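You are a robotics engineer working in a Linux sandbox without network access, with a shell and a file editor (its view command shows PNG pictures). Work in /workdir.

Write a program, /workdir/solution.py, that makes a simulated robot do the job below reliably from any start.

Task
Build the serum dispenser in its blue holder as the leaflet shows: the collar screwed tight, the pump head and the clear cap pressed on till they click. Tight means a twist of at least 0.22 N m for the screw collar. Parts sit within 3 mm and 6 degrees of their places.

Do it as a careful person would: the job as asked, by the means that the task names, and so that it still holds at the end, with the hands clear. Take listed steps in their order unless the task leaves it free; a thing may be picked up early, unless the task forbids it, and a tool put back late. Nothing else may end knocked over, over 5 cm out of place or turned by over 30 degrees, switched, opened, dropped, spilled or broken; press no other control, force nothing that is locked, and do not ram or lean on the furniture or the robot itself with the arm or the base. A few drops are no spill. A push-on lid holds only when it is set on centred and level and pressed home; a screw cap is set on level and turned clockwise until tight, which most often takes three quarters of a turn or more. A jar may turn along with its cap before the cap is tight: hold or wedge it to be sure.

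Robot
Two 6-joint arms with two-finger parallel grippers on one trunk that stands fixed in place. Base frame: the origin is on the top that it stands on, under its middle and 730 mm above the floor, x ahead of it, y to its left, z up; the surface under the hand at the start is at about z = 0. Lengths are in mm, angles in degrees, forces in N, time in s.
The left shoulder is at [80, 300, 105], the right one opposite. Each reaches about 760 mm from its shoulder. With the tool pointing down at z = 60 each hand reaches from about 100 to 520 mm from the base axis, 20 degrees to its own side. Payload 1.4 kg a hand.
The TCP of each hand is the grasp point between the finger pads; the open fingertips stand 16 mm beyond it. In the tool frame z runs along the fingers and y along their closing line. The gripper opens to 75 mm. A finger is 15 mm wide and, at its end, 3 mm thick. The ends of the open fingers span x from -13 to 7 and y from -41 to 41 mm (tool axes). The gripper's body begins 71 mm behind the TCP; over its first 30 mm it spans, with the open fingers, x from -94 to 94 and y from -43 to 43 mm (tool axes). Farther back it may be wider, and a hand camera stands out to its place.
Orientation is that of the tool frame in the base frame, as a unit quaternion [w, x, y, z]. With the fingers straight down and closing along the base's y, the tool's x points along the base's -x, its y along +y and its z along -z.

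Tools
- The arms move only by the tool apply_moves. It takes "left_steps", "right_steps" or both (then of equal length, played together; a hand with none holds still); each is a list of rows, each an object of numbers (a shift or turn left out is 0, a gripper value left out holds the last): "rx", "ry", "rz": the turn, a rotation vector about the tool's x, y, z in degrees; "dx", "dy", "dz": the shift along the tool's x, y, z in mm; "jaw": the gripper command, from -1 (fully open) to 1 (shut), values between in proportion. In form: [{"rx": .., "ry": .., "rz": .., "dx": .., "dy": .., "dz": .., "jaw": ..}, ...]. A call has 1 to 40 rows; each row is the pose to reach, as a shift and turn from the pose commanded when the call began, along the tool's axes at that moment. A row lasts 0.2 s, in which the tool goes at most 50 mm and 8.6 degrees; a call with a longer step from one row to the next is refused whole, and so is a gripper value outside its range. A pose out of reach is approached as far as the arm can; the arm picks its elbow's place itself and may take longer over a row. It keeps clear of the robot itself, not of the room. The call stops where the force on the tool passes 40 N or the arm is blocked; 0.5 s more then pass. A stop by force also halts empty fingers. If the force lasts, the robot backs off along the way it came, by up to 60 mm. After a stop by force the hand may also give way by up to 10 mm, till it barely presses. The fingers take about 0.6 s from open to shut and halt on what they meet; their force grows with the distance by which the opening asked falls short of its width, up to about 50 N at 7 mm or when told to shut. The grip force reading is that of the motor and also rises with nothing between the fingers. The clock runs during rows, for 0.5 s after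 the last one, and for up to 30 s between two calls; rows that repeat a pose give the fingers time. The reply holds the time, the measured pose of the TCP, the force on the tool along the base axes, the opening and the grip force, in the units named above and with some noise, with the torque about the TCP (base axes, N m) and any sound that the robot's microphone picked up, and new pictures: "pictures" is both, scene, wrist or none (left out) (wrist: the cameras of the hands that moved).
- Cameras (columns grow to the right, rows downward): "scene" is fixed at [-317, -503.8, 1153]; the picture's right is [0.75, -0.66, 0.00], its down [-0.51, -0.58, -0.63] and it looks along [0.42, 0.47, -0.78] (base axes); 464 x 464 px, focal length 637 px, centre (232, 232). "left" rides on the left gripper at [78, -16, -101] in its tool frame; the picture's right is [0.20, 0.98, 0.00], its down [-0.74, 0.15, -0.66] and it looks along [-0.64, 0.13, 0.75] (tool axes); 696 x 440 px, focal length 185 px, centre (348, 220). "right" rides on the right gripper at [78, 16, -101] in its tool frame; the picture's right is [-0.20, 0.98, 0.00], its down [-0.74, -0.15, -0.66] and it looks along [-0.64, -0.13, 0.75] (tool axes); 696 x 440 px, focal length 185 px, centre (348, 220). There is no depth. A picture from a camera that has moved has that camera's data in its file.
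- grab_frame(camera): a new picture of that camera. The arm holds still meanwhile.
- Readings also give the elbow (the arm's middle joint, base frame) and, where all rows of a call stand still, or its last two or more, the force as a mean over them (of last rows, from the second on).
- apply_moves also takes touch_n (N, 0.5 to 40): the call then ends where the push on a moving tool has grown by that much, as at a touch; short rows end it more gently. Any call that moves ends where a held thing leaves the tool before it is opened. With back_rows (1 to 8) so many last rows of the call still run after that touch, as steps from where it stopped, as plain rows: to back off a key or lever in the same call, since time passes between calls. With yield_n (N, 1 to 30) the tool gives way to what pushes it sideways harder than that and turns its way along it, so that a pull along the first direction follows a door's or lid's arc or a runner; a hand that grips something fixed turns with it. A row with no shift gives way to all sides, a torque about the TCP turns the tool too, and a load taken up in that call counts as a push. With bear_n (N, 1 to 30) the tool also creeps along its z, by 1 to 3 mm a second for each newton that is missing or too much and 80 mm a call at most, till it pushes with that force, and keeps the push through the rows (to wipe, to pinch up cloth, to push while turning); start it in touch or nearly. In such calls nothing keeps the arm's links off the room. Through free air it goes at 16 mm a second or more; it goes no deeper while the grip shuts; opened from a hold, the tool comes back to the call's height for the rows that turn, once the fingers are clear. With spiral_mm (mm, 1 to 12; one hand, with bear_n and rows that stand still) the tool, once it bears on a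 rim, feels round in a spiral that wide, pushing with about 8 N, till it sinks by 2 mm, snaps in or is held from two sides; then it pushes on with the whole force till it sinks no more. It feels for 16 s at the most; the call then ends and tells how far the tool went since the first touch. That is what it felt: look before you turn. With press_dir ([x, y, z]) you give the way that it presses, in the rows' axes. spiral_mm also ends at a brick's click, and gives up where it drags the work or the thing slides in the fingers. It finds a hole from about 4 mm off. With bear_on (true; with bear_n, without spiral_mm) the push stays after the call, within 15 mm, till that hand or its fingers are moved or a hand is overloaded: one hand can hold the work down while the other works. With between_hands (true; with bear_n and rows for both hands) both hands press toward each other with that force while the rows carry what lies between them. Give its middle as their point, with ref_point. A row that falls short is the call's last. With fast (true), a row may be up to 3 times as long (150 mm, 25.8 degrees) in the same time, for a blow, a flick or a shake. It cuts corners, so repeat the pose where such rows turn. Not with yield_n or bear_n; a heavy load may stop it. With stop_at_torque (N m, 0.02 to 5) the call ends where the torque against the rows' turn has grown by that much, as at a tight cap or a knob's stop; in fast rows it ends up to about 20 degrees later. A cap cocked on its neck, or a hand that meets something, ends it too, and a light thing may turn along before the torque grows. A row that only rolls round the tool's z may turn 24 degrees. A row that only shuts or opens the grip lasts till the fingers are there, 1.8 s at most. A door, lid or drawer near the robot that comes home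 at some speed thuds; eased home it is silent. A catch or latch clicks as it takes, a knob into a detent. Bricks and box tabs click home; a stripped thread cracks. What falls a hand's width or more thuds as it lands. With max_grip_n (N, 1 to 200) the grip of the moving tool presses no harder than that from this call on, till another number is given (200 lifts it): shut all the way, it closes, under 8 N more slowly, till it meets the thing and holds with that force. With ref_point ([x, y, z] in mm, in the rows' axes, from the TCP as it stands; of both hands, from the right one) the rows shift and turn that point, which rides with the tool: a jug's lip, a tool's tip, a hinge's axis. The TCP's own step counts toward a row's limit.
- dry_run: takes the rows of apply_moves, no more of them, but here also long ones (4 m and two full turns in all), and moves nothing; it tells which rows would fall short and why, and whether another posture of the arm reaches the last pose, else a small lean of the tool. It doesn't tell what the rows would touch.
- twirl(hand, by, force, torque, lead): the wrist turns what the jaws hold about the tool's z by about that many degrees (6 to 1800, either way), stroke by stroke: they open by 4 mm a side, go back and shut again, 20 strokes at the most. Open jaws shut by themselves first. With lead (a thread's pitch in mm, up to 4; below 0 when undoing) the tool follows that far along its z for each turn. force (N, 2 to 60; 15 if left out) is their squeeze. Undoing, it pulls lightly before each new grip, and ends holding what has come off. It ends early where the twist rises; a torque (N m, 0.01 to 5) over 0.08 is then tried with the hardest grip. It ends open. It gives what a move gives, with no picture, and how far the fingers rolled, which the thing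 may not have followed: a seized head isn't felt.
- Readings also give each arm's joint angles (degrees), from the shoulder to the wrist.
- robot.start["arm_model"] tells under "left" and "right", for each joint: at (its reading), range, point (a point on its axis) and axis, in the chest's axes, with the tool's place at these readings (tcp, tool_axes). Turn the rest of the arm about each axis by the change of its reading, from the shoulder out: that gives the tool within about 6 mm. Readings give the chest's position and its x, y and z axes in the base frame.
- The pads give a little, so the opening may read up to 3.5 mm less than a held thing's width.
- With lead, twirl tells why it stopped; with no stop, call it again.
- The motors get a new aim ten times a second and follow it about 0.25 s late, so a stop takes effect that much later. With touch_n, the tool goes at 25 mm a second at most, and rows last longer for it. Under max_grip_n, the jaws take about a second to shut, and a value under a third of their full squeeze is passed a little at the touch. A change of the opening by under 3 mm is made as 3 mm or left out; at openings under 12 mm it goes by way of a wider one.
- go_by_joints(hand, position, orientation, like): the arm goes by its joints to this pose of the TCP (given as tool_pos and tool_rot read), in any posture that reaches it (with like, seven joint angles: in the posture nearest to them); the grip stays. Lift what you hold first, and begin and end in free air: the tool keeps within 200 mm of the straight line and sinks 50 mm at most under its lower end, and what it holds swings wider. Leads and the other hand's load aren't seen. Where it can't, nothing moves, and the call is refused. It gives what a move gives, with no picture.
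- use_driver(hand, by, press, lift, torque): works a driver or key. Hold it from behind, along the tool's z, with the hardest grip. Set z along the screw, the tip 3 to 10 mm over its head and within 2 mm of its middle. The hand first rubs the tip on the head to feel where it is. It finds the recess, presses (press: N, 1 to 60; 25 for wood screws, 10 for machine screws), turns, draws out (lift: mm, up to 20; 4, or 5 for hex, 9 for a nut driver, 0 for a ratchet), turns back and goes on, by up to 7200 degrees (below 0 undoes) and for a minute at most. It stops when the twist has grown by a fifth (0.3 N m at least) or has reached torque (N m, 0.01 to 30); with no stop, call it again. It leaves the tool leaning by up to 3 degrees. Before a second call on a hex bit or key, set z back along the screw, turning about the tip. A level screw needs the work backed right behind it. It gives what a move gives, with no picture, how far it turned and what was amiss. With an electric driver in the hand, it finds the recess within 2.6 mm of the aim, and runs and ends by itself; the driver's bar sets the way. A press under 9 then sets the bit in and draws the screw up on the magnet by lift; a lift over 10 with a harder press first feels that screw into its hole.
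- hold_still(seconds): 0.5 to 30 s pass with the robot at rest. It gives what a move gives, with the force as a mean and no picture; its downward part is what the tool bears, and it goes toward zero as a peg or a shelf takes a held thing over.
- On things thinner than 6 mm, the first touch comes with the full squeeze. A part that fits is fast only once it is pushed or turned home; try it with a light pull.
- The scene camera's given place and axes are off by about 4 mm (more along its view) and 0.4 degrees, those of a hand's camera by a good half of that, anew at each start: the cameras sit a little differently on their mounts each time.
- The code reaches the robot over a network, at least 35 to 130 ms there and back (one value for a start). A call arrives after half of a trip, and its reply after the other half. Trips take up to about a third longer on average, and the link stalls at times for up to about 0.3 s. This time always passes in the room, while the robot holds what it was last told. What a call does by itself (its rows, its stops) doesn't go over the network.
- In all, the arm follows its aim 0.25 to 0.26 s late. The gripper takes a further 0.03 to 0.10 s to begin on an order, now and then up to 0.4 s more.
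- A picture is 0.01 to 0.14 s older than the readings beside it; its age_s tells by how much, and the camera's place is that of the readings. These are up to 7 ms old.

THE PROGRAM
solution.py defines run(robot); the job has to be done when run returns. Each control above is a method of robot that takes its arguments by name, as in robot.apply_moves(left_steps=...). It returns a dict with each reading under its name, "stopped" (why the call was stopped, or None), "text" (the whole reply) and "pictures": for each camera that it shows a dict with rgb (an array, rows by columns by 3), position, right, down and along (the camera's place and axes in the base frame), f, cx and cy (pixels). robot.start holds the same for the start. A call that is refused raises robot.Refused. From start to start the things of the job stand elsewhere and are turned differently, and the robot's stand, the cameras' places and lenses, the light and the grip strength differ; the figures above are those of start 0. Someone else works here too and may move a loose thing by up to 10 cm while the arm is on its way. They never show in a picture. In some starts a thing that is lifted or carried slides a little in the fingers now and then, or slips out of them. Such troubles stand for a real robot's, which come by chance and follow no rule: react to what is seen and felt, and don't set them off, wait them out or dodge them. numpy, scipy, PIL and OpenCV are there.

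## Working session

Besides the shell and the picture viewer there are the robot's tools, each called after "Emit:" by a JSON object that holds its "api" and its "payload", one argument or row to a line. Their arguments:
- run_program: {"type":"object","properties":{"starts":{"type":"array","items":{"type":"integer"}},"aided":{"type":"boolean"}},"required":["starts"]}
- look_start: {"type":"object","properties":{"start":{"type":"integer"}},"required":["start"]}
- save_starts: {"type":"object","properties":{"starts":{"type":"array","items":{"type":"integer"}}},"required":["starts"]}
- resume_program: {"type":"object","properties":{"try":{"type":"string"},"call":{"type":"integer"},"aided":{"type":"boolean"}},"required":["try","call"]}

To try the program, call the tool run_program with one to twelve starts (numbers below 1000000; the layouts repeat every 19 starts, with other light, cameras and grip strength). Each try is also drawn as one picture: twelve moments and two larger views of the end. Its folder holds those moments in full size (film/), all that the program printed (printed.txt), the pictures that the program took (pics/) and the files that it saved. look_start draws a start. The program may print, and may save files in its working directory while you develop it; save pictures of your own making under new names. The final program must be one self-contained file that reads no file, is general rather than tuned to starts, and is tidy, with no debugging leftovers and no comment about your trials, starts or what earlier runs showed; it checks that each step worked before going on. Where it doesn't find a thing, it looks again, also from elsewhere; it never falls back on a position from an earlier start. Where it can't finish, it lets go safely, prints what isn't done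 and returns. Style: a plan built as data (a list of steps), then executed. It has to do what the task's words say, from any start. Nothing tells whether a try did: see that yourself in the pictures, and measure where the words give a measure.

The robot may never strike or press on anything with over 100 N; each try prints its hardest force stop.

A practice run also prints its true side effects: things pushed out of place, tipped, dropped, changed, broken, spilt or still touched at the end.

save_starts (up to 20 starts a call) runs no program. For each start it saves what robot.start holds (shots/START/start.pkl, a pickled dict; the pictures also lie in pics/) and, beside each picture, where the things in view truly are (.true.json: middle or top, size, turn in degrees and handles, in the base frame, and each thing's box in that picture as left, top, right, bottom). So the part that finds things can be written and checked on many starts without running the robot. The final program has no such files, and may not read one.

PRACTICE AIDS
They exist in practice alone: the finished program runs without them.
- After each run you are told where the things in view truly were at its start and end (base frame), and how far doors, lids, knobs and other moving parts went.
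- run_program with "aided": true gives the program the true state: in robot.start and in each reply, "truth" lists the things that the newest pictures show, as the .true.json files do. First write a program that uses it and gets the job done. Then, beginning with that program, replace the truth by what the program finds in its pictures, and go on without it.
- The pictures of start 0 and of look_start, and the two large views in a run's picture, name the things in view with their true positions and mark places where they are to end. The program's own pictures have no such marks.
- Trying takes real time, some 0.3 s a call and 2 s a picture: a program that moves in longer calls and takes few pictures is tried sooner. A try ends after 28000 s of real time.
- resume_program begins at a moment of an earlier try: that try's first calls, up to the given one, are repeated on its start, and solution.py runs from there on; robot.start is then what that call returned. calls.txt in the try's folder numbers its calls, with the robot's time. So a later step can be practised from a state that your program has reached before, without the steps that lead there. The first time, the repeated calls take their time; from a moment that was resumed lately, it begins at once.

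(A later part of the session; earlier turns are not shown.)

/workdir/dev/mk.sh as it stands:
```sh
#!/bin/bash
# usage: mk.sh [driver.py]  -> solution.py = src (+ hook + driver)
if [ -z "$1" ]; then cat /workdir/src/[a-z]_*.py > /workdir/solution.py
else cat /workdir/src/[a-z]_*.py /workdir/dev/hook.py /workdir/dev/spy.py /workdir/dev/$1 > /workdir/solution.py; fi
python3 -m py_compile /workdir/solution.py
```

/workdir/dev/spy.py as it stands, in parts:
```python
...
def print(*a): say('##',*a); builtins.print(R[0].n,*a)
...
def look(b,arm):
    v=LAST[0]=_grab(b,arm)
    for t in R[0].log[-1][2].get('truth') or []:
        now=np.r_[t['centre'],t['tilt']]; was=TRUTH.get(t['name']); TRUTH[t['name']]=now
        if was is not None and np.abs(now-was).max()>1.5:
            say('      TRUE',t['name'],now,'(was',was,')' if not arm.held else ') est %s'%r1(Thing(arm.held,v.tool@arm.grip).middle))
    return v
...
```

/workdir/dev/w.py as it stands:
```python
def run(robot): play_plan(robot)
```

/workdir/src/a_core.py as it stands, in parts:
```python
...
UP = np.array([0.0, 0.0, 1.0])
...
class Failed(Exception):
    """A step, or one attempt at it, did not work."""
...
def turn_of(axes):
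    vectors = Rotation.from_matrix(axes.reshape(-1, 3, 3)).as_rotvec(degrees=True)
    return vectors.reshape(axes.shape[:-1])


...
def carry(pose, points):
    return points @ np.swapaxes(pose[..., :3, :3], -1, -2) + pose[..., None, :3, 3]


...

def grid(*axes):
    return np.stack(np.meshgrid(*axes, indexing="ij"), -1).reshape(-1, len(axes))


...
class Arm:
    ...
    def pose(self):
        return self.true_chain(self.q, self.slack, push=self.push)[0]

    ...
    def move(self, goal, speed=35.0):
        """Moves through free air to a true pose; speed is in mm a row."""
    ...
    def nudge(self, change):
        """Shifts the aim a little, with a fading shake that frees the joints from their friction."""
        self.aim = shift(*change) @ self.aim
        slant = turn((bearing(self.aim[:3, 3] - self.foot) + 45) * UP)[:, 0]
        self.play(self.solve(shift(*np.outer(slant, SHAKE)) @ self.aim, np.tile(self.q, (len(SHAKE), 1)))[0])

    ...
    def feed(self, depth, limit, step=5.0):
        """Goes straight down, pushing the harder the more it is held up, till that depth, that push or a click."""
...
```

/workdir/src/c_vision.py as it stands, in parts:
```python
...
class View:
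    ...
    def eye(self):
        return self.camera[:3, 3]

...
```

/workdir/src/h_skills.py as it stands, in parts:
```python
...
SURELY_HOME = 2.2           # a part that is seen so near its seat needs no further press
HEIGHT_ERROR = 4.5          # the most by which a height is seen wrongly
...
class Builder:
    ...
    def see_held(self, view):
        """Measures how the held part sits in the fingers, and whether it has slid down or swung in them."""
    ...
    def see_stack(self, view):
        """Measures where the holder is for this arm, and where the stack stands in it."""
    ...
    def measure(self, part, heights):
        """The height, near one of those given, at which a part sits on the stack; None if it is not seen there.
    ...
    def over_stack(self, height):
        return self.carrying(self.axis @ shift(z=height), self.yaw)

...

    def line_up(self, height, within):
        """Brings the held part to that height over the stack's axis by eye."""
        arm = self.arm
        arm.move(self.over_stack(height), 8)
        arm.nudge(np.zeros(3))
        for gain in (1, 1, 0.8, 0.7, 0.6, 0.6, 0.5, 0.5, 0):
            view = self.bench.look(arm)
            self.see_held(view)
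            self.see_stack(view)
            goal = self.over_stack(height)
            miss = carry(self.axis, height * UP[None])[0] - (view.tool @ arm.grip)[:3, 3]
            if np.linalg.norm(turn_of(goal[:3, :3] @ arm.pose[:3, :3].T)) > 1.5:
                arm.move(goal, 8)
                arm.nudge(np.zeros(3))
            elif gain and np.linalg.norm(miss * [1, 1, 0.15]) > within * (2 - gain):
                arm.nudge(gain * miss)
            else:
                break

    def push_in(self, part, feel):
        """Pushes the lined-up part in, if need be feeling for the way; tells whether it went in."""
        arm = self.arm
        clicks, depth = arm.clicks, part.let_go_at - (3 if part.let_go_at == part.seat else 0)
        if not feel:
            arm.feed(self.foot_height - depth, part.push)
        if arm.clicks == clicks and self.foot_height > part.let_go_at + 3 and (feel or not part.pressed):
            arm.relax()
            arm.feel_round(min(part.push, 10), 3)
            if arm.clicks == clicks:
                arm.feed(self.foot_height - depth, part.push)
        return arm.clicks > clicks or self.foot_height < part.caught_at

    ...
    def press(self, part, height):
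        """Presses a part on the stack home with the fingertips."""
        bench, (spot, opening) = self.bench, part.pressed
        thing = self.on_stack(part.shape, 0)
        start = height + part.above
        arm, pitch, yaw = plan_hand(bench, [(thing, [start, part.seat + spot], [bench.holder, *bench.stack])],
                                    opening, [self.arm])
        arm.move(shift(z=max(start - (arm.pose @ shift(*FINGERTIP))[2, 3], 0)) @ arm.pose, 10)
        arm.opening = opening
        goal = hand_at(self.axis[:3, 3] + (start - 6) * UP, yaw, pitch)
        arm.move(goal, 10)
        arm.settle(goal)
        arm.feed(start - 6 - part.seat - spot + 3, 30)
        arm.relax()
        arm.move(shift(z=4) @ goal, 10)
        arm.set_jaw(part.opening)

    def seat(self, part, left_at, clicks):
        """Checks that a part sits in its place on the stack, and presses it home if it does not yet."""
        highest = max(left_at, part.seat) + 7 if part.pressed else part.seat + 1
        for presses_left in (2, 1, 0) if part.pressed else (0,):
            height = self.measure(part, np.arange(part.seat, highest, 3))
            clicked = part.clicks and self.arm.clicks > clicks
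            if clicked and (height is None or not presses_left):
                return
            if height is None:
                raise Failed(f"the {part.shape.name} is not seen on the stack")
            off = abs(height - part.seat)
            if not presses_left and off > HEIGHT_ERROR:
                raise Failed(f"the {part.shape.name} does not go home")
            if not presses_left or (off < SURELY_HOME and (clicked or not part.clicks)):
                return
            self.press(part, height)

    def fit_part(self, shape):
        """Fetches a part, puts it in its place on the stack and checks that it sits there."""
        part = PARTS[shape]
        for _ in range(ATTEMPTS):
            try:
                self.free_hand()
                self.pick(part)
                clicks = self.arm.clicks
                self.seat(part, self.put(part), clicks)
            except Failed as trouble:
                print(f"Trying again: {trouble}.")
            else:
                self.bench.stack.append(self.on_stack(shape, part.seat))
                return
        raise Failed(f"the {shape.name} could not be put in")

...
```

Emit:
{"api": "run_program", "payload": {
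  "starts": [121,123],
  "aided": true
}}

```text
start 121: the program ran to its end; ended at 992 s after 529 calls; force stops 0; side effects: none; picture: runs/043_start121/film.png
truly, at the start (base frame, mm): square outer case middle [355.0, 355.0, 41.0], turned -46.0 degrees; serum cartridge middle [164.0, 143.0, 44.0], turned 137.0 degrees; pump insert middle [240.0, -10.0, 23.0], turned -77.0 degrees; return spring middle [399.0, 25.0, 6.0], turned 28.0 degrees; screw collar middle [254.0, -84.0, 15.0], turned 179.0 degrees; pump head middle [379.0, -98.0, 13.0], turned 90.0 degrees; clear cap middle [148.0, -106.0, 21.0], turned -32.0 degrees; yellow hose plug middle [339.0, -185.0, 7.0], turned 180.0 degrees; black hose plug middle [293.0, -185.0, 7.0], turned 180.0 degrees; pump stand middle [280.0, 290.0, 7.0], turned -90.0 degrees; serum dispenser leaflet middle [537.0, 126.0, 133.0], turned -90.0 degrees; red hose plug middle [201.0, -185.0, 7.0], turned 180.0 degrees; hose chart middle [597.0, -550.0, 114.0], turned -90.0 degrees
truly, at the end (base frame, mm): square outer case middle [300.0, 100.0, 51.0], turned -90.0 degrees; pump insert middle [300.0, 99.0, 111.0], turned -57.0 degrees; screw collar middle [300.0, 100.0, 97.0], turned -165.0 degrees; pump head middle [300.0, 99.0, 131.0], turned 102.0 degrees; clear cap middle [300.0, 100.0, 128.0], turned 5.0 degrees; pump stand middle [280.0, 290.0, 7.0], turned -90.0 degrees; white hose plug middle [247.0, -185.0, 7.0], turned 180.0 degrees; red hose plug middle [201.0, -185.0, 7.0], turned 180.0 degrees; black hose plug middle [293.0, -185.0, 7.0], turned 180.0 degrees; yellow hose plug middle [339.0, -185.0, 7.0], turned 180.0 degrees; hose chart middle [597.0, -550.0, 114.0],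 turned -90.0 degrees; serum dispenser leaflet middle [537.0, 126.0, 133.0], turned -90.0 degrees
ALL DONE 529 1143

start 123: the program ran to its end; ended at 1236 s after 638 calls; force stops 0; side effects: none; picture: runs/043_start123/film.png
truly, at the start (base frame, mm): square outer case middle [310.0, -29.0, 41.0], turned 176.0 degrees; serum cartridge middle [333.0, 166.0, 44.0], turned -136.0 degrees; screw collar middle [202.0, -80.0, 15.0], turned 35.0 degrees; pump head middle [275.0, -89.0, 13.0], turned 148.0 degrees; clear cap middle [167.0, 7.0, 21.0], turned -4.0 degrees; yellow hose plug middle [289.0, -235.0, 7.0], turned 180.0 degrees; black hose plug middle [243.0, -235.0, 7.0], turned 180.0 degrees; white hose plug middle [197.0, -235.0, 7.0], turned 180.0 degrees; pump stand middle [230.0, 240.0, 7.0], turned -90.0 degrees; serum dispenser leaflet middle [509.0, 0.0, 133.0], turned -85.0 degrees; hose chart middle [547.0, -600.0, 114.0], turned -90.0 degrees
truly, at the end (base frame, mm): square outer case middle [250.0, 50.0, 51.0], turned -179.0 degrees; pump insert middle [251.0, 49.0, 111.0], turned 38.0 degrees; screw collar middle [250.0, 50.0, 97.0], turned 46.0 degrees; pump head middle [251.0, 49.0, 131.0], turned 167.0 degrees; clear cap middle [250.0, 50.0, 128.0], turned 3.0 degrees; black hose plug middle [243.0, -235.0, 7.0], turned 180.0 degrees; pump stand middle [230.0, 240.0, 7.0], turned -90.0 degrees; white hose plug middle [197.0, -235.0, 7.0], turned 180.0 degrees; yellow hose plug middle [289.0, -235.0, 7.0], turned 180.0 degrees; red hose plug middle [151.0, -235.0, 7.0], turned 180.0 degrees; hose chart middle [547.0, -600.0, 114.0], turned -90.0 degrees
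117 Trying again: the cartridge has slipped out of the fingers.
177 Trying again: the cartridge has slipped out of the fingers.
233 Trying again: the cartridge has slipped out of the fingers.
538 Trying again: the pump head was not where it had been.
ALL DONE 638 1418
```

```bash
cd /workdir; for r in 043_start121 039_start26; do echo $r; awk '/===== 7/,/===== 8/' runs/$r/spy.txt | cut -c1-200; done; echo; awk '/===== 2/,/===== 3/' runs/043_start123/spy.txt | grep -v "cand\|settle\|glance" | cut -c1-170 | head -60
```

```text
043_start121
 432 ===== 7 press the pump head on till it clicks
 432 plan left [ 20.  -51.1 -39.3]
 438 glance pump head [0.8 1. ] m0.94/67 tone 0.77 tip z 65.3 w 38.8
 440 glance pump head [ 0.8 -0.3] m0.91/62 tone 0.76 tip z 32.3 w 38.8
 442 glance pump head [-0.3  0.4] m0.91/60 tone 0.73 tip z 14.6 w 38.8
 444   settle [ 0.7 -0.2 -1.9] -> [0.3 0.2 0.3] 2
 447 gripped [ 0.6 -0.5] m0.83/35 in tool [ 3.3  0.7 20.7] w 20.9 45.5
 449       TRUE pump head [379. -96.  66.   0.] (was [380. -97.  13.   0.] ) est [ 386.8 -103.3   66.2]
 449   held [-0.  -0.3  0.  -0.2  0.1  0.2] m0.83/35 max 0.84  w 20.9
 456       TRUE pump head [298. 100. 151.   1.] (was [379. -96.  66.   0.] ) est [308.9  94.2 150.1]
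 456   held [ 0.1 -0.2 -0.5 -0.1  0.1  0. ] m0.84/34 max 0.84  w 20.7
 456   stack drift [-0.5 -0.4  0.2] case [ 0.5 -0.2 -0.3] m0.93/174 m0.68/224 | foot [ -1.2   0.2 137.6] tilt 0.9
 458       TRUE pump head [299.  99. 153.   1.] (was [298. 100. 151.   1.] ) est [310.4  93.7 152.5]
 458   held [ 0.1 -0.3 -0.5 -0.1  0.1  0.1] m0.82/34 max 0.82  w 20.7
 458   stack drift [-0.4  0.1  0.1] case [ 0.9 -0.  -0.4] m0.92/174 m0.66/231 | foot [  0.2  -0.9 139.9] tilt 0.6
 461       TRUE pump head [298. 100. 151.   1.] (was [299.  99. 153.   1.] ) est [309.8  95.  150. ]
 461   held [ 0.1 -0.2 -0.5 -0.   0.1 -0.1] m0.80/34 max 0.80  w 20.7
 461   stack drift [ 0.   0.3 -0. ] case [ 0.2 -0.1 -0.3] m0.91/174 m0.65/225 | foot [ -0.9   0.3 137.7] tilt 0.6
 463       TRUE pump head [299.  99. 153.   0.] (was [298. 100. 151.   1.] ) est [310.1  94.2 152.7]
 463   held [ 0.1 -0.2 -0.5 -0.   0.1 -0. ] m0.79/34 max 0.79  w 20.7
 463   stack drift [-0.3  0.3  0.1] case [ 0.4 -0.1 -0.4] m0.91/174 m0.63/230 | foot [ -0.1  -0.7 140. ] tilt 0.4
 465   held [ 0.1 -0.3 -0.5 -0.1  0.1  0.1] m0.83/34 max 0.83  w 20.7
 465   stack drift [-0.4  0.2  0. ] case [ 0.1  0.  -0.4] m0.92/174 m0.67/229 | foot [ -0.1  -0.2 139.6] tilt 0.4
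 476 HEARD snap
 476 feed [23.1 28. ] 133.3@0/1 127.5@0/2 125.6@0/3 124.8@1/1 124.4@3/7 124.6@6/9 124.3@8/11 124.0@11/14 123.6@13/15 123.6@16/17 119.8@18/18 snap | side [2.5 0.1] w 20.7
 480       TRUE pump head [300. 100. 131.   0.] (was [299. 100. 153.   1.] )
 480   stack drift [-0.3  0.1  0. ] case [ 0.3 -0.3 -0.1] m0.92/174 m0.51/247 | foot  
 480 measure pump head 118.8 [0.67 0.42 0.18]
 480 time 1028 robot 897.4
 480 ===== 8 press the cap on till it clicks
039_start26
 427 ===== 7 press the pump head on till it clicks
 427 plan left [ 20.  -51.  -39.2]
 433 glance pump head [-1.6 -0.7] m0.94/67 tone 0.76 tip z 50.3 w 38.9
 435 glance pump head [ 0.1 -0.6] m0.95/61 tone 0.66 tip z 20.9 w 38.9
 437 glance pump head [-0.6  0.1] m0.87/60 tone 0.68 tip z 13.8 w 38.9
 440   settle [-1.  -1.1 -1.6] -> [ 0.1 -0.  -0.1] 3
 443 gripped [0.8 0.7] m0.84/34 in tool [ 2.   1.  19.1] w 21.1 49.7
 445       TRUE pump head [378. -97.  69.   0.] (was [379. -97.  13.   0.] ) est [ 385.2 -103.    68.9]
 445   held [-0.   0.1  0.   0.1 -0.  -0.2] m0.84/34 max 0.84  w 21.1
 452       TRUE pump head [301. 100. 151.   0.] (was [378. -97.  69.   0.] ) est [311.   95.6 150.8]
 452   held [ 0.   0.2 -0.1  0.2 -0.1 -0.4] m0.84/32 max 0.85  w 20.7
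 452   stack drift [-0.9 -0.5  0.2] case [ 1.3 -0.2 -0.8] m0.90/174 m0.63/227 | foot [  1.1   0.9 138.2] tilt 0.5
 454   held [ 0.   0.1 -0.1  0.1 -0.1 -0.3] m0.84/32 max 0.84  w 20.7
 454   stack drift [-0.7 -0.2  0.2] case [ 2.6 -0.2 -0.8] m0.91/174 m0.66/227 | foot [  0.6   0.3 138.7] tilt 0.4
 457   held [ 0.   0.2 -0.1  0.2 -0.1 -0.4] m0.84/33 max 0.87  w 20.7
 457   stack drift [-1.  -0.2  0.1] case [ 2.2 -0.2 -0.9] m0.91/174 m0.67/224 | foot [ -0.3   0.7 137.5] tilt 0.6
 459       TRUE pump head [301.  99. 152.   0.] (was [299. 100. 150.   0.] ) est [311.3  94.9 152.5]
 459   held [ 0.   0.2 -0.   0.1 -0.1 -0.3] m0.83/32 max 0.83  w 20.7
 459   stack drift [-0.2  0.3  0.2] case [ 2.7 -0.2 -0.8] m0.91/173 m0.64/233 | foot [  0.8  -0.7 139.8] tilt 0.5
 461   held [-0.   0.2  0.1  0.1 -0.  -0.3] m0.83/33 max 0.84  w 20.7
 461   stack drift [-0.8 -0.1  0.1] case [ 2.4 -0.2 -0.9] m0.91/174 m0.63/228 | foot [  0.5   0.3 139.2] tilt 0.5
 463   held [-0.   0.2  0.1  0.1 -0.1 -0.3] m0.83/32 max 0.86  w 20.7
 463   stack drift [-0.3  0.1  0.1] case [ 1.6  0.1 -0.8] m0.91/172 m0.64/230 | foot [ -0.6  -0.1 140.4] tilt 0.5
 465   held [-0.   0.2  0.1  0.1 -0.1 -0.3] m0.86/32 max 0.86  w 20.7
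 465   stack drift [-0.3  0.4  0.1] case [ 1.7 -0.2 -0.8] m0.91/174 m0.62/228 | foot [ -1.2   0.8 139.7] tilt 0.6
 467       TRUE pump head [300.  99. 152.   0.] (was [298. 100. 152.   0.] ) est [310.4  95.2 152.6]
 467   held [-0.   0.2  0.1  0.1 -0.1 -0.2] m0.82/32 max 0.82  w 20.7
 467   stack drift [-0.5 -0.1  0.2] case [ 1.3 -0.1 -0.8] m0.92/173 m0.62/228 | foot [  0.2   0.1 139.8] tilt 0.4
 476 HEARD snap
 476 feed [23.7 28. ] 135.2@0/0 128.8@0/2 125.5@0/4 125.5@0/4 125.6@3/7 125.7@6/8 124.8@8/10 124.5@10/12 120.5@13/13 snap | side [ 2.  -0.3] w 20.7
 480       TRUE pump head [300.  99. 131.   0.] (was [300.  99. 152.   0.] )
 480   stack drift [-0.5 -0.2  0.1] case [ 0.2  0.2 -0.4] m0.91/173 m0.52/243 | foot  
 480 measure pump head 118.9 [0.65 0.38 0.24]
 480 time 1487 robot 913.7
 480 ===== 8 press the cap on till it clicks

 101 ===== 2 push the cartridge into the case
 101 plan left [ 17.5 -25.3 -51.5]
 116 gripped [0.3 0.7] m0.90/90 in tool [ 2.   0.3 18.2] w 29.0 40.8
 117 ## Trying again: the cartridge has slipped out of the fingers.
 119       TRUE serum cartridge [275. 132.  15.  90.] (was [333. 166.  44.   0.] )
 129 hunt cartridge [285.3 132.   14.9] tilt 90 dir -149
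 129 plan set down left r 294 yaw 62 pitch -0 z 22 -> r 321 yaw 62 pitch -0 z 22 tilt 90 [386.4 297.8]
 142 gripped [ 0.7 -1.5] m0.72/84 in tool [58.1  0.9  8.1] w 28.7 39.8
 144       TRUE serum cartridge [275. 134.  83.  94.] (was [275. 132.  15.  90.] ) est [285.4 133.5  83.2]
 144   held [-0.   0.6 -0.1  0.1  0.2  0.4] m0.74/84 max 0.74  w 28.7
 158 feed [55.  3.] 23.0@0/-0 19.4@0/-0 15.6@0/1 14.7@0/3 14.1@2/5 | side [ 0.2 -0.9] w 28.7
 162 plan set down left r 298 yaw 72 pitch 30 z 22 -> r 254 yaw 115 pitch -60 z 72 tilt 0 [289.4 184.7]
 167       TRUE serum cartridge [352. 258.  15.  90.] (was [275. 134.  83.  94.] )
 176 gripped [0.1 0.2] m0.83/70 in tool [0.8 0.1 7.2] w 28.9 40.0
 177 ## Trying again: the cartridge has slipped out of the fingers.
 180       TRUE serum cartridge [339. 241.  15.  90.] (was [352. 258.  15.  90.] )
 190 hunt cartridge [351.1 239.9  14.9] tilt 90 dir -122
 190 plan set down left r 288 yaw -105 pitch -24 z 20 -> r 261 yaw -61 pitch 66 z 75 tilt 0 [289.4 169.7]
 205 gripped [ 0.9 -0.4] m0.88/55 in tool [-0.3  0.1  6.6] w 28.9 40.2
 207       TRUE serum cartridge [337. 236.  78.  73.] (was [340. 240.  15.  90.] ) est [348.5 237.   78.3]
 207   held [-0.  -0.2  0.1  0.2 -0.  -0.3] m0.88/55 max 0.90  w 28.9
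 216 feed [55.  3.] 6.1@0/-1 2.6@0/0 2.3@0/3 2.3@3/5 | side [ 2.2 -0.7] w 28.9
 220 plan left [ 17.5 -29.6 -51.5]
 223       TRUE serum cartridge [281. 170.  44.   0.] (was [337. 236.  78.  73.] )
 232       TRUE serum cartridge [281. 172.  44.   1.] (was [281. 170.  44.   0.] )
 232 gripped [0.5 1.2] m0.69/89 in tool [ 0.8  0.1 18.1] w 29.1 41.1
 233 ## Trying again: the cartridge has slipped out of the fingers.
 235       TRUE serum cartridge [276. 175.  44.   0.] (was [281. 172.  44.   1.] )
 245 hunt cartridge [286.7 175.1  44. ] tilt 0 dir 137
 245 plan left [ 17.5 -28.9 -51.5]
 257 gripped [0.3 0.3] m0.68/90 in tool [ 1.   0.1 18.5] w 29.1 40.4
 259       TRUE serum cartridge [274. 176.  90.   1.] (was [276. 175.  44.   1.] ) est [285.7 175.6  90.2]
 259   held [ 0.4 -0.1 -1.3  0.   0.1 -0.1] m0.88/90 max 0.88  w 29.1
 265       TRUE serum cartridge [249.  52. 138.   1.] (was [274. 176.  90.   1.] ) est [258.8  52.1 138.1]
 265   held [ 0.3  0.2 -1.2  0.2  0.2 -0.3] m0.87/90 max 0.87  w 29.1
 265   stack drift [0.2 0.6 0.2] case [-0.6  0.  -0.3] m0.84/173 m0.65/97 | foot [-1.6  3.2 94.2] tilt 1.1
 267       TRUE serum cartridge [251.  48. 143.   1.] (was [249.  52. 138.   1.] ) est [261.1  49.2 143.6]
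 267   held [ 0.3  0.4 -1.3  0.3  0.2 -0.3] m0.93/90 max 0.94  w 29.1
 267   stack drift [0.4 0.7 0.2] case [-0.7 -0.1 -0.3] m0.84/173 m0.80/112 | foot [ 0.6 -0.4 99.4] tilt 1.0
 269   held [ 0.3  0.4 -1.3  0.3  0.2 -0.3] m0.93/90 max 0.93  w 29.1
 269   stack drift [0.  0.6 0.1] case [-0.8 -0.1 -0.3] m0.85/173 m0.73/112 | foot [-0.4  0.2 98.3] tilt 1.1
 294 feed [72.8 28. ] 91.8@0/2 89.0@0/3 88.6@1/6 88.8@3/7 88.9@6/6 89.2@8/11 88.8@11/12 85.4@14/14 83.8@14/15 82.9@16/17 78.7@18/17 75.0@17/17 69.2@18/15 66.6@16/17 63.8@
 298       TRUE serum cartridge [250.  50.  68.   1.] (was [250.  49. 142.   1.] )
 298   stack drift [-0.5  0.2  0.2] case [-0.5 -0.1  0.2] m0.86/173 m0.60/143 | foot  
 298 measure cartridge 23.9 [0.36 0.37 0.37 0.71 0.71 0.26 0.27]
 298 plan left [  7.5 -51.4]
 316 feed [18.9 30. ] 113.8@0/0 112.0@0/4 112.1@1/6 112.2@4/8 112.4@7/7 112.6@10/12 112.7@12/15 111.8@15/18 108.0@17/16 104.9@17/16 103.8@18/20 103.9@20/22 104.1@22/25 10
 320       TRUE serum cartridge [250.  50.  58.   1.] (was [250.  50.  68.   1.] )
 320   stack drift [-0.8 -0.1  0.2] case [-0.5 -0.1  0.1] m0.85/171 m0.62/147 | foot  
 320 measure cartridge 14.5 [0.73 0.74 0.43 0.3  0.22 0.19 0.17]
 320 time 777 robot 688.4
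 320 ===== 3 press the pump insert into the cartridge
```

```bash
cd /workdir; python3 - <<'E'
import cv2,numpy as np
ims=[]
for n in ('504','528','553','574'):
    im=cv2.imread(f'runs/041_start121/pics/{n}_left.png')[170:350,260:440]
    ims.append(cv2.resize(im,None,fx=2.2,fy=2.2,interpolation=cv2.INTER_CUBIC))
cv2.imwrite('dev/v.png',np.hstack(ims))
E
for d in runs/0{2,3,4}*_start*/; do if [ -f $d/spy.txt ] && grep -q "===== 9" $d/spy.txt && grep -q "===== 0" $d/spy.txt; then echo "$(grep -c 'HEARD.*snap' $d/spy.txt) $(awk '/===== 7/,/===== 8/' $d/spy.txt | grep -c ' feed ') $(awk '/===== 8/,/===== 9/' $d/spy.txt | grep -c ' feed ')"; fi; done | sort | uniq -c; grep -h "feed.*snap" runs/0{31,39,40,43}_*/spy.txt | sed 's/ snap.*//' | awk '{print $NF}' | sed 's/.*\///' | sort -n | tr '\n' ' '
```

```text
      1 1 2 2
     41 2 1 1
      5 2 1 2
      3 2 1 3
1 9 11 11 11 11 11 11 12 12 13 13 13 13 13 13 13 13 14 14 14 14 14 15 15 15 15 16 16 16 16 16 16 16 16 17 17 17 17 17 17 17 17 17 18 18 18 18 18 18 18 18 18 18 18 18 18 18 18 19 19 19 19 19 20 20 20 20 20 20 20 20 21 21 
```

View /workdir/dev/v.png

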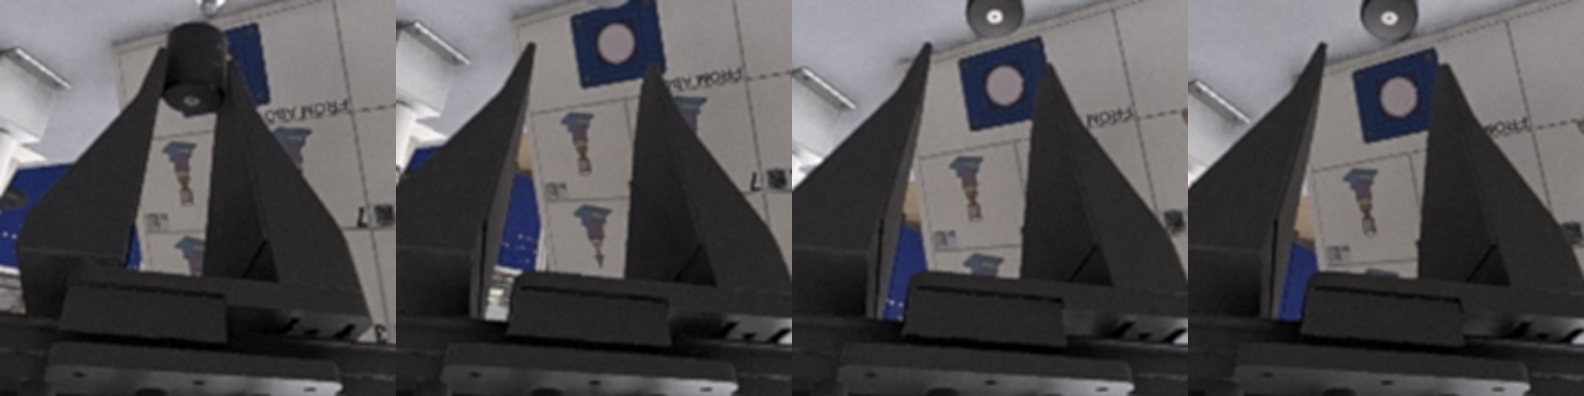

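```bash
cd /workdir; python3 - <<'E'
import cv2,numpy as np
ims=[]
for n in ('504','528','553','574'):
    im=cv2.imread(f'runs/041_start121/pics/{n}_left.png')[100:230,295:410][::-1,::-1]
    ims.append(cv2.resize(im,None,fx=3.4,fy=3.4,interpolation=cv2.INTER_CUBIC))
cv2.imwrite('dev/v.png',np.hstack(ims))
E
for d in runs/0{2,3,4}*_start*/; do if [ -f $d/spy.txt ] && grep -q "===== 9" $d/spy.txt && grep -q "===== 0" $d/spy.txt; then a=$(grep -c 'HEARD.*snap' $d/spy.txt); c=$(awk '/===== 8/,/===== 9/' $d/spy.txt | grep -c ' feed '); if [ $a != 2 ] || [ $c != 1 ]; then echo "== $d $a"; awk '/===== 7/,/===== 9/' $d/spy.txt | grep "feed\|measure\|HEARD\|spiral" | cut -c1-250; fi; fi; done
```

```text
== runs/029_start7/ 2
 435 HEARD snap
 435 feed [23.4 28. ] 136.7@0/2 130.7@0/-1 127.4@0/2 124.9@0/3 124.7@1/5 125.0@4/4 125.2@7/10 125.4@9/12 125.9@12/14 126.0@15/17 125.4@18/17 123.7@20/20 123.1@21/21 122.3@24/23 114.2@26/23 snap | side [ 2.8 -0.6] w 20.8
 439 measure pump head 118.9 m0.92/63 m0.54/62 m0.39/62
 502 HEARD snap
 502 feed [17.3 28. ] 116.1@0/0 110.9@0/1 108.3@0/4 108.2@1/4 107.8@3/4 107.8@6/9 107.8@8/11 108.0@11/13 108.0@14/14 snap | side [ 3.1 -1.3] w 38.8
 506 measure cap 109.4 m0.57/124 m0.58/124 m0.44/124
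 524 feed [11.4 30. ] 151.9@0/-0 150.6@0/4 150.7@2/8 150.8@4/8 151.0@7/11 151.1@10/12 151.3@12/13 151.6@15/16 151.8@18/19 151.1@20/23 148.4@23/24 148.0@24/24 148.1@24/24 147.8@25/26 | side [ 0.7 -0.7] w 23.6
 528 measure cap 107.1 m0.61/124 m0.59/124 m0.35/124
== runs/030_start12/ 1
 464 feed [22.8 28. ] 136.0@0/1 130.7@1/0 128.6@0/1 124.5@1/2 124.2@1/5 124.2@4/8 124.1@6/9 124.2@9/11 123.8@11/12 123.6@14/15 123.2@16/16 121.1@18/18 117.8@20/20 117.8@20/21 117.8@22/21 117.8@23/23 117.5@24/24 113.8@25/24 | side [-4.9 -3.2] w 20.5
 468 measure pump head 125.9 m0.51/60 m0.44/60 m0.53/60
 476 feed [15.4 30. ] 154.3@0/1 148.5@0/2 146.1@0/1 142.0@1/2 | side [1.6 1.3] w 9.3
 480 measure pump head 118.0 m0.47/67 m0.31/67 m0.29/67
 528 feed [17.7 28. ] 113.1@0/0 111.8@0/3 111.9@2/6 111.7@4/8 111.7@7/9 111.8@9/9 112.0@12/13 111.4@15/18 110.6@17/18 108.0@19/21 106.3@20/21 106.2@22/23 105.3@23/25 102.2@24/25 | side [-3.4 -1. ] w 39.4
 532 measure cap 107.9 m0.67/126 m0.65/126 m0.46/126
 546 HEARD snap
 546 feed [ 9.9 30. ] 151.3@0/1 150.7@0/6 150.7@2/3 150.8@5/7 151.0@7/12 150.8@10/9 151.0@12/15 150.0@15/15 snap | side [ 0.3 -0.9] w 24.3
 550 measure cap 106.9 m0.67/126 m0.60/126 m0.47/126
== runs/030_start13/ 2
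 420 HEARD snap
 420 feed [23.2 28. ] 134.3@0/1 127.9@0/2 124.5@0/3 124.3@0/5 124.1@3/5 123.5@5/6 123.1@8/10 119.4@10/10 snap | side [ 1.1 -1. ] w 20.6
 424 measure pump head 119.7 m0.91/68 m0.91/68 m0.51/68
 466 HEARD snap
 466 feed [17. 28.] 115.8@0/0 109.7@0/1 108.5@0/4 108.4@2/5 108.3@4/8 108.7@7/12 108.8@10/14 108.7@12/15 108.4@15/18 snap | side [ 1.2 -1.1] w 38.4
 470 measure cap 109.3 m0.62/126 m0.63/126 m0.42/126
 489 feed [11.3 30. ] 152.3@0/0 149.5@0/3 149.5@1/3 149.5@2/6 149.6@4/8 149.7@6/8 149.8@8/10 149.9@10/14 150.1@12/14 150.3@14/16 150.3@16/19 150.6@19/22 149.1@21/23 148.0@23/24 | side [ 0.6 -2.2] w 23.5
 493 measure cap 107.4 m0.62/126 m0.60/126 m0.47/126
== runs/030_start18/ 2
 413 HEARD snap
 413 feed [23.1 28. ] 134.2@0/-0 128.9@0/0 126.3@0/3 125.0@1/5 124.7@3/7 124.5@5/9 123.5@8/11 123.0@10/13 122.6@12/13 119.0@14/14 snap | side [ 1.3 -0.1] w 20.9
 417 measure pump head 118.3 m0.95/67 m0.66/67 m0.49/67
 456 HEARD snap
 456 feed [18.5 28. ] 118.9@0/0 114.5@0/-3 109.1@0/-2 107.9@0/4 107.9@2/7 107.7@4/7 107.7@7/12 107.8@9/14 107.7@12/15 107.1@15/18 snap | side [0.2 0.5] w 38.8
 460 measure cap 109.1 m0.63/124 m0.69/124 m0.44/124
 465 feed [11.1 30. ] 152.9@0/1 147.5@0/1 | side [0.5 0. ] w 23.8
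 469 measure cap 109.0 m0.68/124 m0.71/124 m0.43/124
== runs/031_start4/ 2
 425 HEARD snap
 425 feed [22. 28.] 133.5@0/2 128.3@0/2 125.5@0/3 124.8@1/4 124.3@3/5 123.8@5/7 123.7@7/8 123.3@10/11 122.4@12/13 120.2@14/14 119.6@15/16 116.2@18/17 snap | side [ 0.3 -2. ] w 20.6
 429 measure pump head 119.2 [0.61 0.36 0.19]
 473 HEARD snap
 473 feed [17.9 28. ] 116.5@0/2 110.5@0/1 107.9@0/2 107.6@1/4 107.5@3/6 107.7@6/6 108.0@9/12 108.0@11/12 107.0@14/15 snap | side [-0.1 -0.3] w 39.1
 477 measure cap 109.4 [0.43 0.44 0.37]
 501 feed [11.4 30. ] 153.7@0/1 149.0@0/1 148.7@0/0 148.7@1/2 148.8@2/3 148.9@4/5 148.9@5/8 148.7@6/10 148.8@8/10 148.8@9/10 148.8@10/13 148.8@12/12 149.0@13/15 148.9@14/14 149.0@16/18 149.3@17/17 149.4@19/19 149.3@20/21 148.5@22/23 148.0@23/24 | sid
 505 measure cap 108.9 [0.42 0.44 0.35]
== runs/039_start32/ 2
 406 HEARD snap
 406 feed [22.9 28. ] 134.8@0/0 129.8@0/1 125.8@0/-1 124.7@0/4 124.0@2/6 124.4@4/8 123.5@7/9 123.2@9/10 122.7@11/12 119.4@14/14 snap | side [ 0.6 -1.4] w 20.7
 410 measure pump head 119.3 [0.74 0.74 0.35]
 454 HEARD snap
 454 feed [17.9 28. ] 117.4@0/0 112.6@0/1 107.9@0/2 107.7@0/7 108.0@2/5 108.2@5/8 108.2@8/12 108.4@11/14 107.8@13/17 snap | side [ 0.3 -0.9] w 38.8
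 458 measure cap 109.2 [0.43 0.43 0.35]
 478 feed [11.2 30. ] 153.3@0/1 149.2@0/2 149.0@0/3 149.0@2/6 148.9@4/8 149.0@5/9 149.4@7/9 149.3@9/11 149.6@11/14 149.9@13/17 150.2@15/18 150.4@18/21 148.2@21/23 148.3@22/23 147.7@23/25 146.7@24/25 | side [ 0.7 -1.5] w 23.8
 482 measure cap 107.2 [0.41 0.4  0.4 ]
== runs/039_start36/ 2
 466 HEARD snap
 466 feed [22.7 28. ] 139.0@0/1 131.7@2/-1 127.2@0/2 125.9@0/2 125.0@2/4 124.3@4/6 123.9@6/8 123.1@8/9 122.4@10/9 122.1@12/12 121.5@15/15 117.8@17/18 snap | side [0.9 0.9] w 20.8
 470 measure pump head 118.8 [0.68 0.44 0.34]
 510 HEARD snap
 510 feed [20.1 28. ] 122.0@0/0 116.1@1/1 112.9@0/-0 108.2@0/1 107.5@0/5 107.6@2/5 107.8@5/5 108.3@7/9 108.5@10/11 108.1@13/13 snap | side [ 1.1 -0.8] w 39.4
 514 measure cap 109.4 [0.35 0.4  0.36]
 530 feed [11.4 30. ] 153.8@0/-0 150.6@0/2 150.5@1/2 150.8@3/3 151.0@5/5 151.1@8/8 151.0@10/11 151.3@13/13 151.5@15/14 151.7@18/18 152.1@21/22 151.0@24/23 148.0@26/24 | side [2.1 0.1] w 24.4
 534 measure cap 109.5 [0.33 0.37 0.36]
 554 feed [11.5 30. ] 153.7@0/0 150.8@0/3 150.6@1/1 150.9@3/4 151.1@6/8 151.4@8/9 151.5@11/10 151.5@14/14 151.7@16/17 152.1@19/19 152.4@22/22 149.2@25/22 148.2@25/25 147.6@26/25 | side [1.8 0.1] w 24.4
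 558 measure cap 109.6 [0.35 0.41 0.35]
== runs/040_start33/ 2
 423 HEARD snap
 423 feed [23. 28.] 134.5@0/-1 128.8@0/2 126.8@0/1 125.5@1/4 125.4@3/5 125.2@6/8 125.1@8/10 124.2@11/10 123.7@13/14 123.3@15/15 120.0@17/18 snap | side [0.5 0.4] w 20.6
 427 measure pump head 118.8 [0.69 0.42 0.33]
 470 HEARD snap
 470 feed [18.9 28. ] 116.9@0/1 113.2@0/3 109.0@0/0 108.9@0/4 109.3@3/6 109.3@5/7 109.5@8/8 109.4@11/12 109.6@13/15 109.7@16/17 109.1@19/20 snap | side [-0.3 -1. ] w 38.8
 474 measure cap 109.3 [0.39 0.43 0.38]
 495 feed [11.3 30. ] 153.6@0/1 150.2@0/4 150.4@0/4 150.2@2/1 150.7@4/6 150.7@6/8 150.4@8/6 150.6@10/11 150.7@12/14 150.8@14/16 151.1@16/18 151.3@18/20 151.1@21/22 150.1@23/24 147.3@24/23 | side [ 0.9 -0.8] w 23.8
 499 measure cap 109.4 [0.39 0.43 0.36]
 517 feed [11.4 30. ] 151.9@0/-1 150.3@0/3 150.4@2/3 150.6@4/7 150.5@6/7 150.7@8/11 150.7@11/13 150.8@13/13 151.0@16/18 151.1@18/20 150.9@21/23 149.3@24/24 147.2@25/25 | side [ 1.2 -0.1] w 24.1
 521 measure cap 109.4 [0.41 0.42 0.34]
== runs/040_start55/ 2
 451 HEARD snap
 451 feed [22.6 28. ] 133.5@0/1 128.1@0/2 126.1@0/3 125.7@1/4 125.0@4/5 124.9@6/8 124.6@8/6 124.2@11/12 124.0@13/14 123.5@16/18 119.6@18/15 snap | side [ 1.6 -0.3] w 20.9
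 455 measure pump head 119.0 [0.73 0.41 0.31]
 496 HEARD snap
 496 feed [19.4 28. ] 117.4@0/1 113.8@0/2 112.1@0/3 108.4@2/4 108.1@2/7 108.3@4/4 108.6@7/8 108.6@10/10 108.0@12/14 snap | side [0.7 0.2] w 39.4
 500 measure cap 109.5 [0.38 0.41 0.32]
 519 feed [11.5 30. ] 154.2@0/2 149.8@0/1 149.6@0/2 149.7@2/0 150.0@3/5 149.9@5/3 150.1@7/7 150.2@9/10 150.4@11/12 150.4@13/13 150.7@15/15 150.7@17/19 150.9@19/21 151.0@22/22 149.1@24/23 146.8@26/22 | side [ 1.5 -0.5] w 24.5
 523 measure cap 109.2 [0.42 0.43 0.35]
 543 feed [11.2 30. ] 151.9@0/-1 149.9@0/3 150.1@1/6 149.7@4/4 150.4@6/9 150.4@9/10 150.3@11/13 150.3@14/14 150.4@16/18 150.5@19/20 150.5@22/22 148.0@24/23 148.1@25/26 146.1@26/24 | side [2.2 0.7] w 24.5
 547 measure cap 109.4 [0.41 0.43 0.36]
```

View /workdir/dev/v.png

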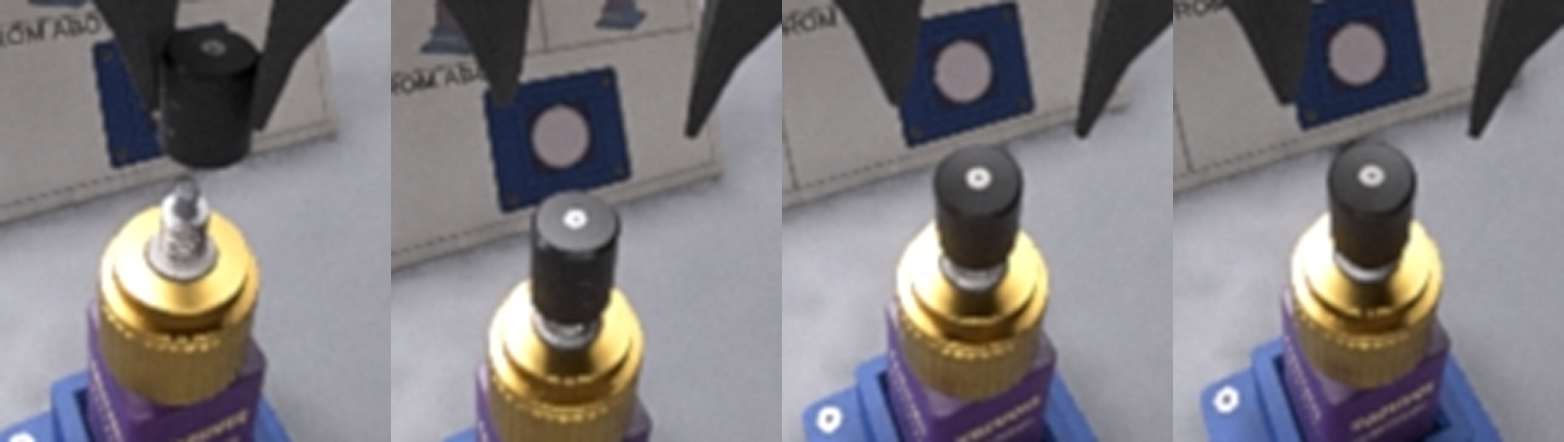

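```bash
cd /workdir; python3 - <<'E'
s=open('src/h_skills.py').read()
old=s[s.index("    def line_up"):s.index("    def push_in")]
new='''    def line_up(self, height, within):
        """Brings the held part to that height over the stack's axis by eye."""
        arm, aimed = self.arm, self.over_stack(height)
        arm.move(aimed, 8)
        arm.nudge(np.zeros(3))
        for gain in (1, 1, 0.8, 0.7, 0.6, 0.6, 0.5, 0.5, 0):
            view = self.bench.look(arm)
            self.see_held(view)
            self.see_stack(view)
            goal = self.over_stack(height)
            miss = carry(self.axis, height * UP[None])[0] - (view.tool @ arm.grip)[:3, 3]
            if angle_between(goal, arm.pose) > 1.5 and angle_between(goal, aimed) > 0.8:
                aimed = goal
                arm.move(aimed, 8)
                arm.nudge(np.zeros(3))
            elif gain and np.linalg.norm(miss * [1, 1, 0.15]) > within * (2 - gain):
                arm.nudge(gain * miss)
            else:
                break

'''
s=s.replace(old,new)
old=s[s.index("    def seat("):s.index("    def fit_part")]
new='''    def seat(self, part, left_at, clicks):
        """Checks that a part sits in its place on the stack, and presses it till it does and has clicked."""
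        name = part.shape.name
        highest = max(left_at, part.seat) + 7 if part.pressed else part.seat + 1
        presses = (5 if part.clicks else 2) if part.pressed else 0
        for done in range(presses + 1):
            height = self.measure(part, np.arange(part.seat, highest, 3))
            if part.clicks and self.arm.clicks > clicks:
                if height is None or height - part.seat < HEIGHT_ERROR or done == presses:
                    return
            elif height is None:
                raise Failed(f"the {name} is not seen on the stack")
            elif abs(height - part.seat) < SURELY_HOME and not part.clicks:
                return
            if done < presses:
                self.press(part, height)
        if abs(height - part.seat) > HEIGHT_ERROR:
            raise Failed(f"the {name} does not go home")
        if part.clicks:
            print(f"Not sure: the {name} is down at its seat, but no click was heard.")

'''
s=s.replace(old,new)
assert "arm.feed(start - 6 - part.seat - spot + 3, 30)" in s
s=s.replace("arm.feed(start - 6 - part.seat - spot + 3, 30)","arm.feed(start - part.seat - spot, 30)")
open('src/h_skills.py','w').write(s)
s=open('src/a_core.py').read()
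s=s.replace('''def grid(*axes):''','''def angle_between(pose, other):
    return np.linalg.norm(turn_of(pose[:3, :3] @ other[:3, :3].T))


def grid(*axes):''')
open('src/a_core.py','w').write(s)
E
for r in 039_start32 029_start7 030_start13; do awk '/===== 8/,/===== 9/' runs/$r/spy.txt | grep "TRUE clear\|measure\|HEARD" | tail -5 | cut -c1-120; done; dev/mk.sh w.py
```

```text
 443       TRUE clear cap [250. 100. 143.   1.] (was [251. 102. 142.   0.] ) est [248.4  95.8 143.5]
 454 HEARD snap
 458       TRUE clear cap [250. 100. 128.   0.] (was [250. 100. 143.   1.] )
 458 measure cap 109.2 [0.43 0.43 0.35]
 482 measure cap 107.2 [0.41 0.4  0.4 ]
 492       TRUE clear cap [301. 100. 143.   3.] (was [299.  99. 144.   1.] ) est [313.   94.9 142.2]
 502 HEARD snap
 506       TRUE clear cap [300. 100. 128.   0.] (was [301. 100. 143.   3.] )
 506 measure cap 109.4 m0.57/124 m0.58/124 m0.44/124
 528 measure cap 107.1 m0.61/124 m0.59/124 m0.35/124
 455       TRUE clear cap [251. 100. 143.   1.] (was [250. 101. 141.   1.] ) est [249.2  95.9 143.6]
 466 HEARD snap
 470       TRUE clear cap [250. 100. 128.   0.] (was [250. 100. 142.   1.] )
 470 measure cap 109.3 m0.62/126 m0.63/126 m0.42/126
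 493 measure cap 107.4 m0.62/126 m0.60/126 m0.47/126
```

```bash
cd /workdir; dev/mk.sh; cp -r src dev/src_bak7; cp solution.py dev/final_044.py; awk 'length>120' solution.py | wc -l; tail -12 solution.py
```

```text
0


def run(robot):
    builder = Builder(robot)
    for number, (words, skill, *arguments) in enumerate(PLAN):
        try:
            skill(builder, *arguments)
        except Exception as trouble:
            builder.withdraw()
            print(f"Stopped: {trouble}. Not done: {'; '.join(step[0] for step in PLAN[number:])}.")
            return
        print(f"Done: {words}.")
```

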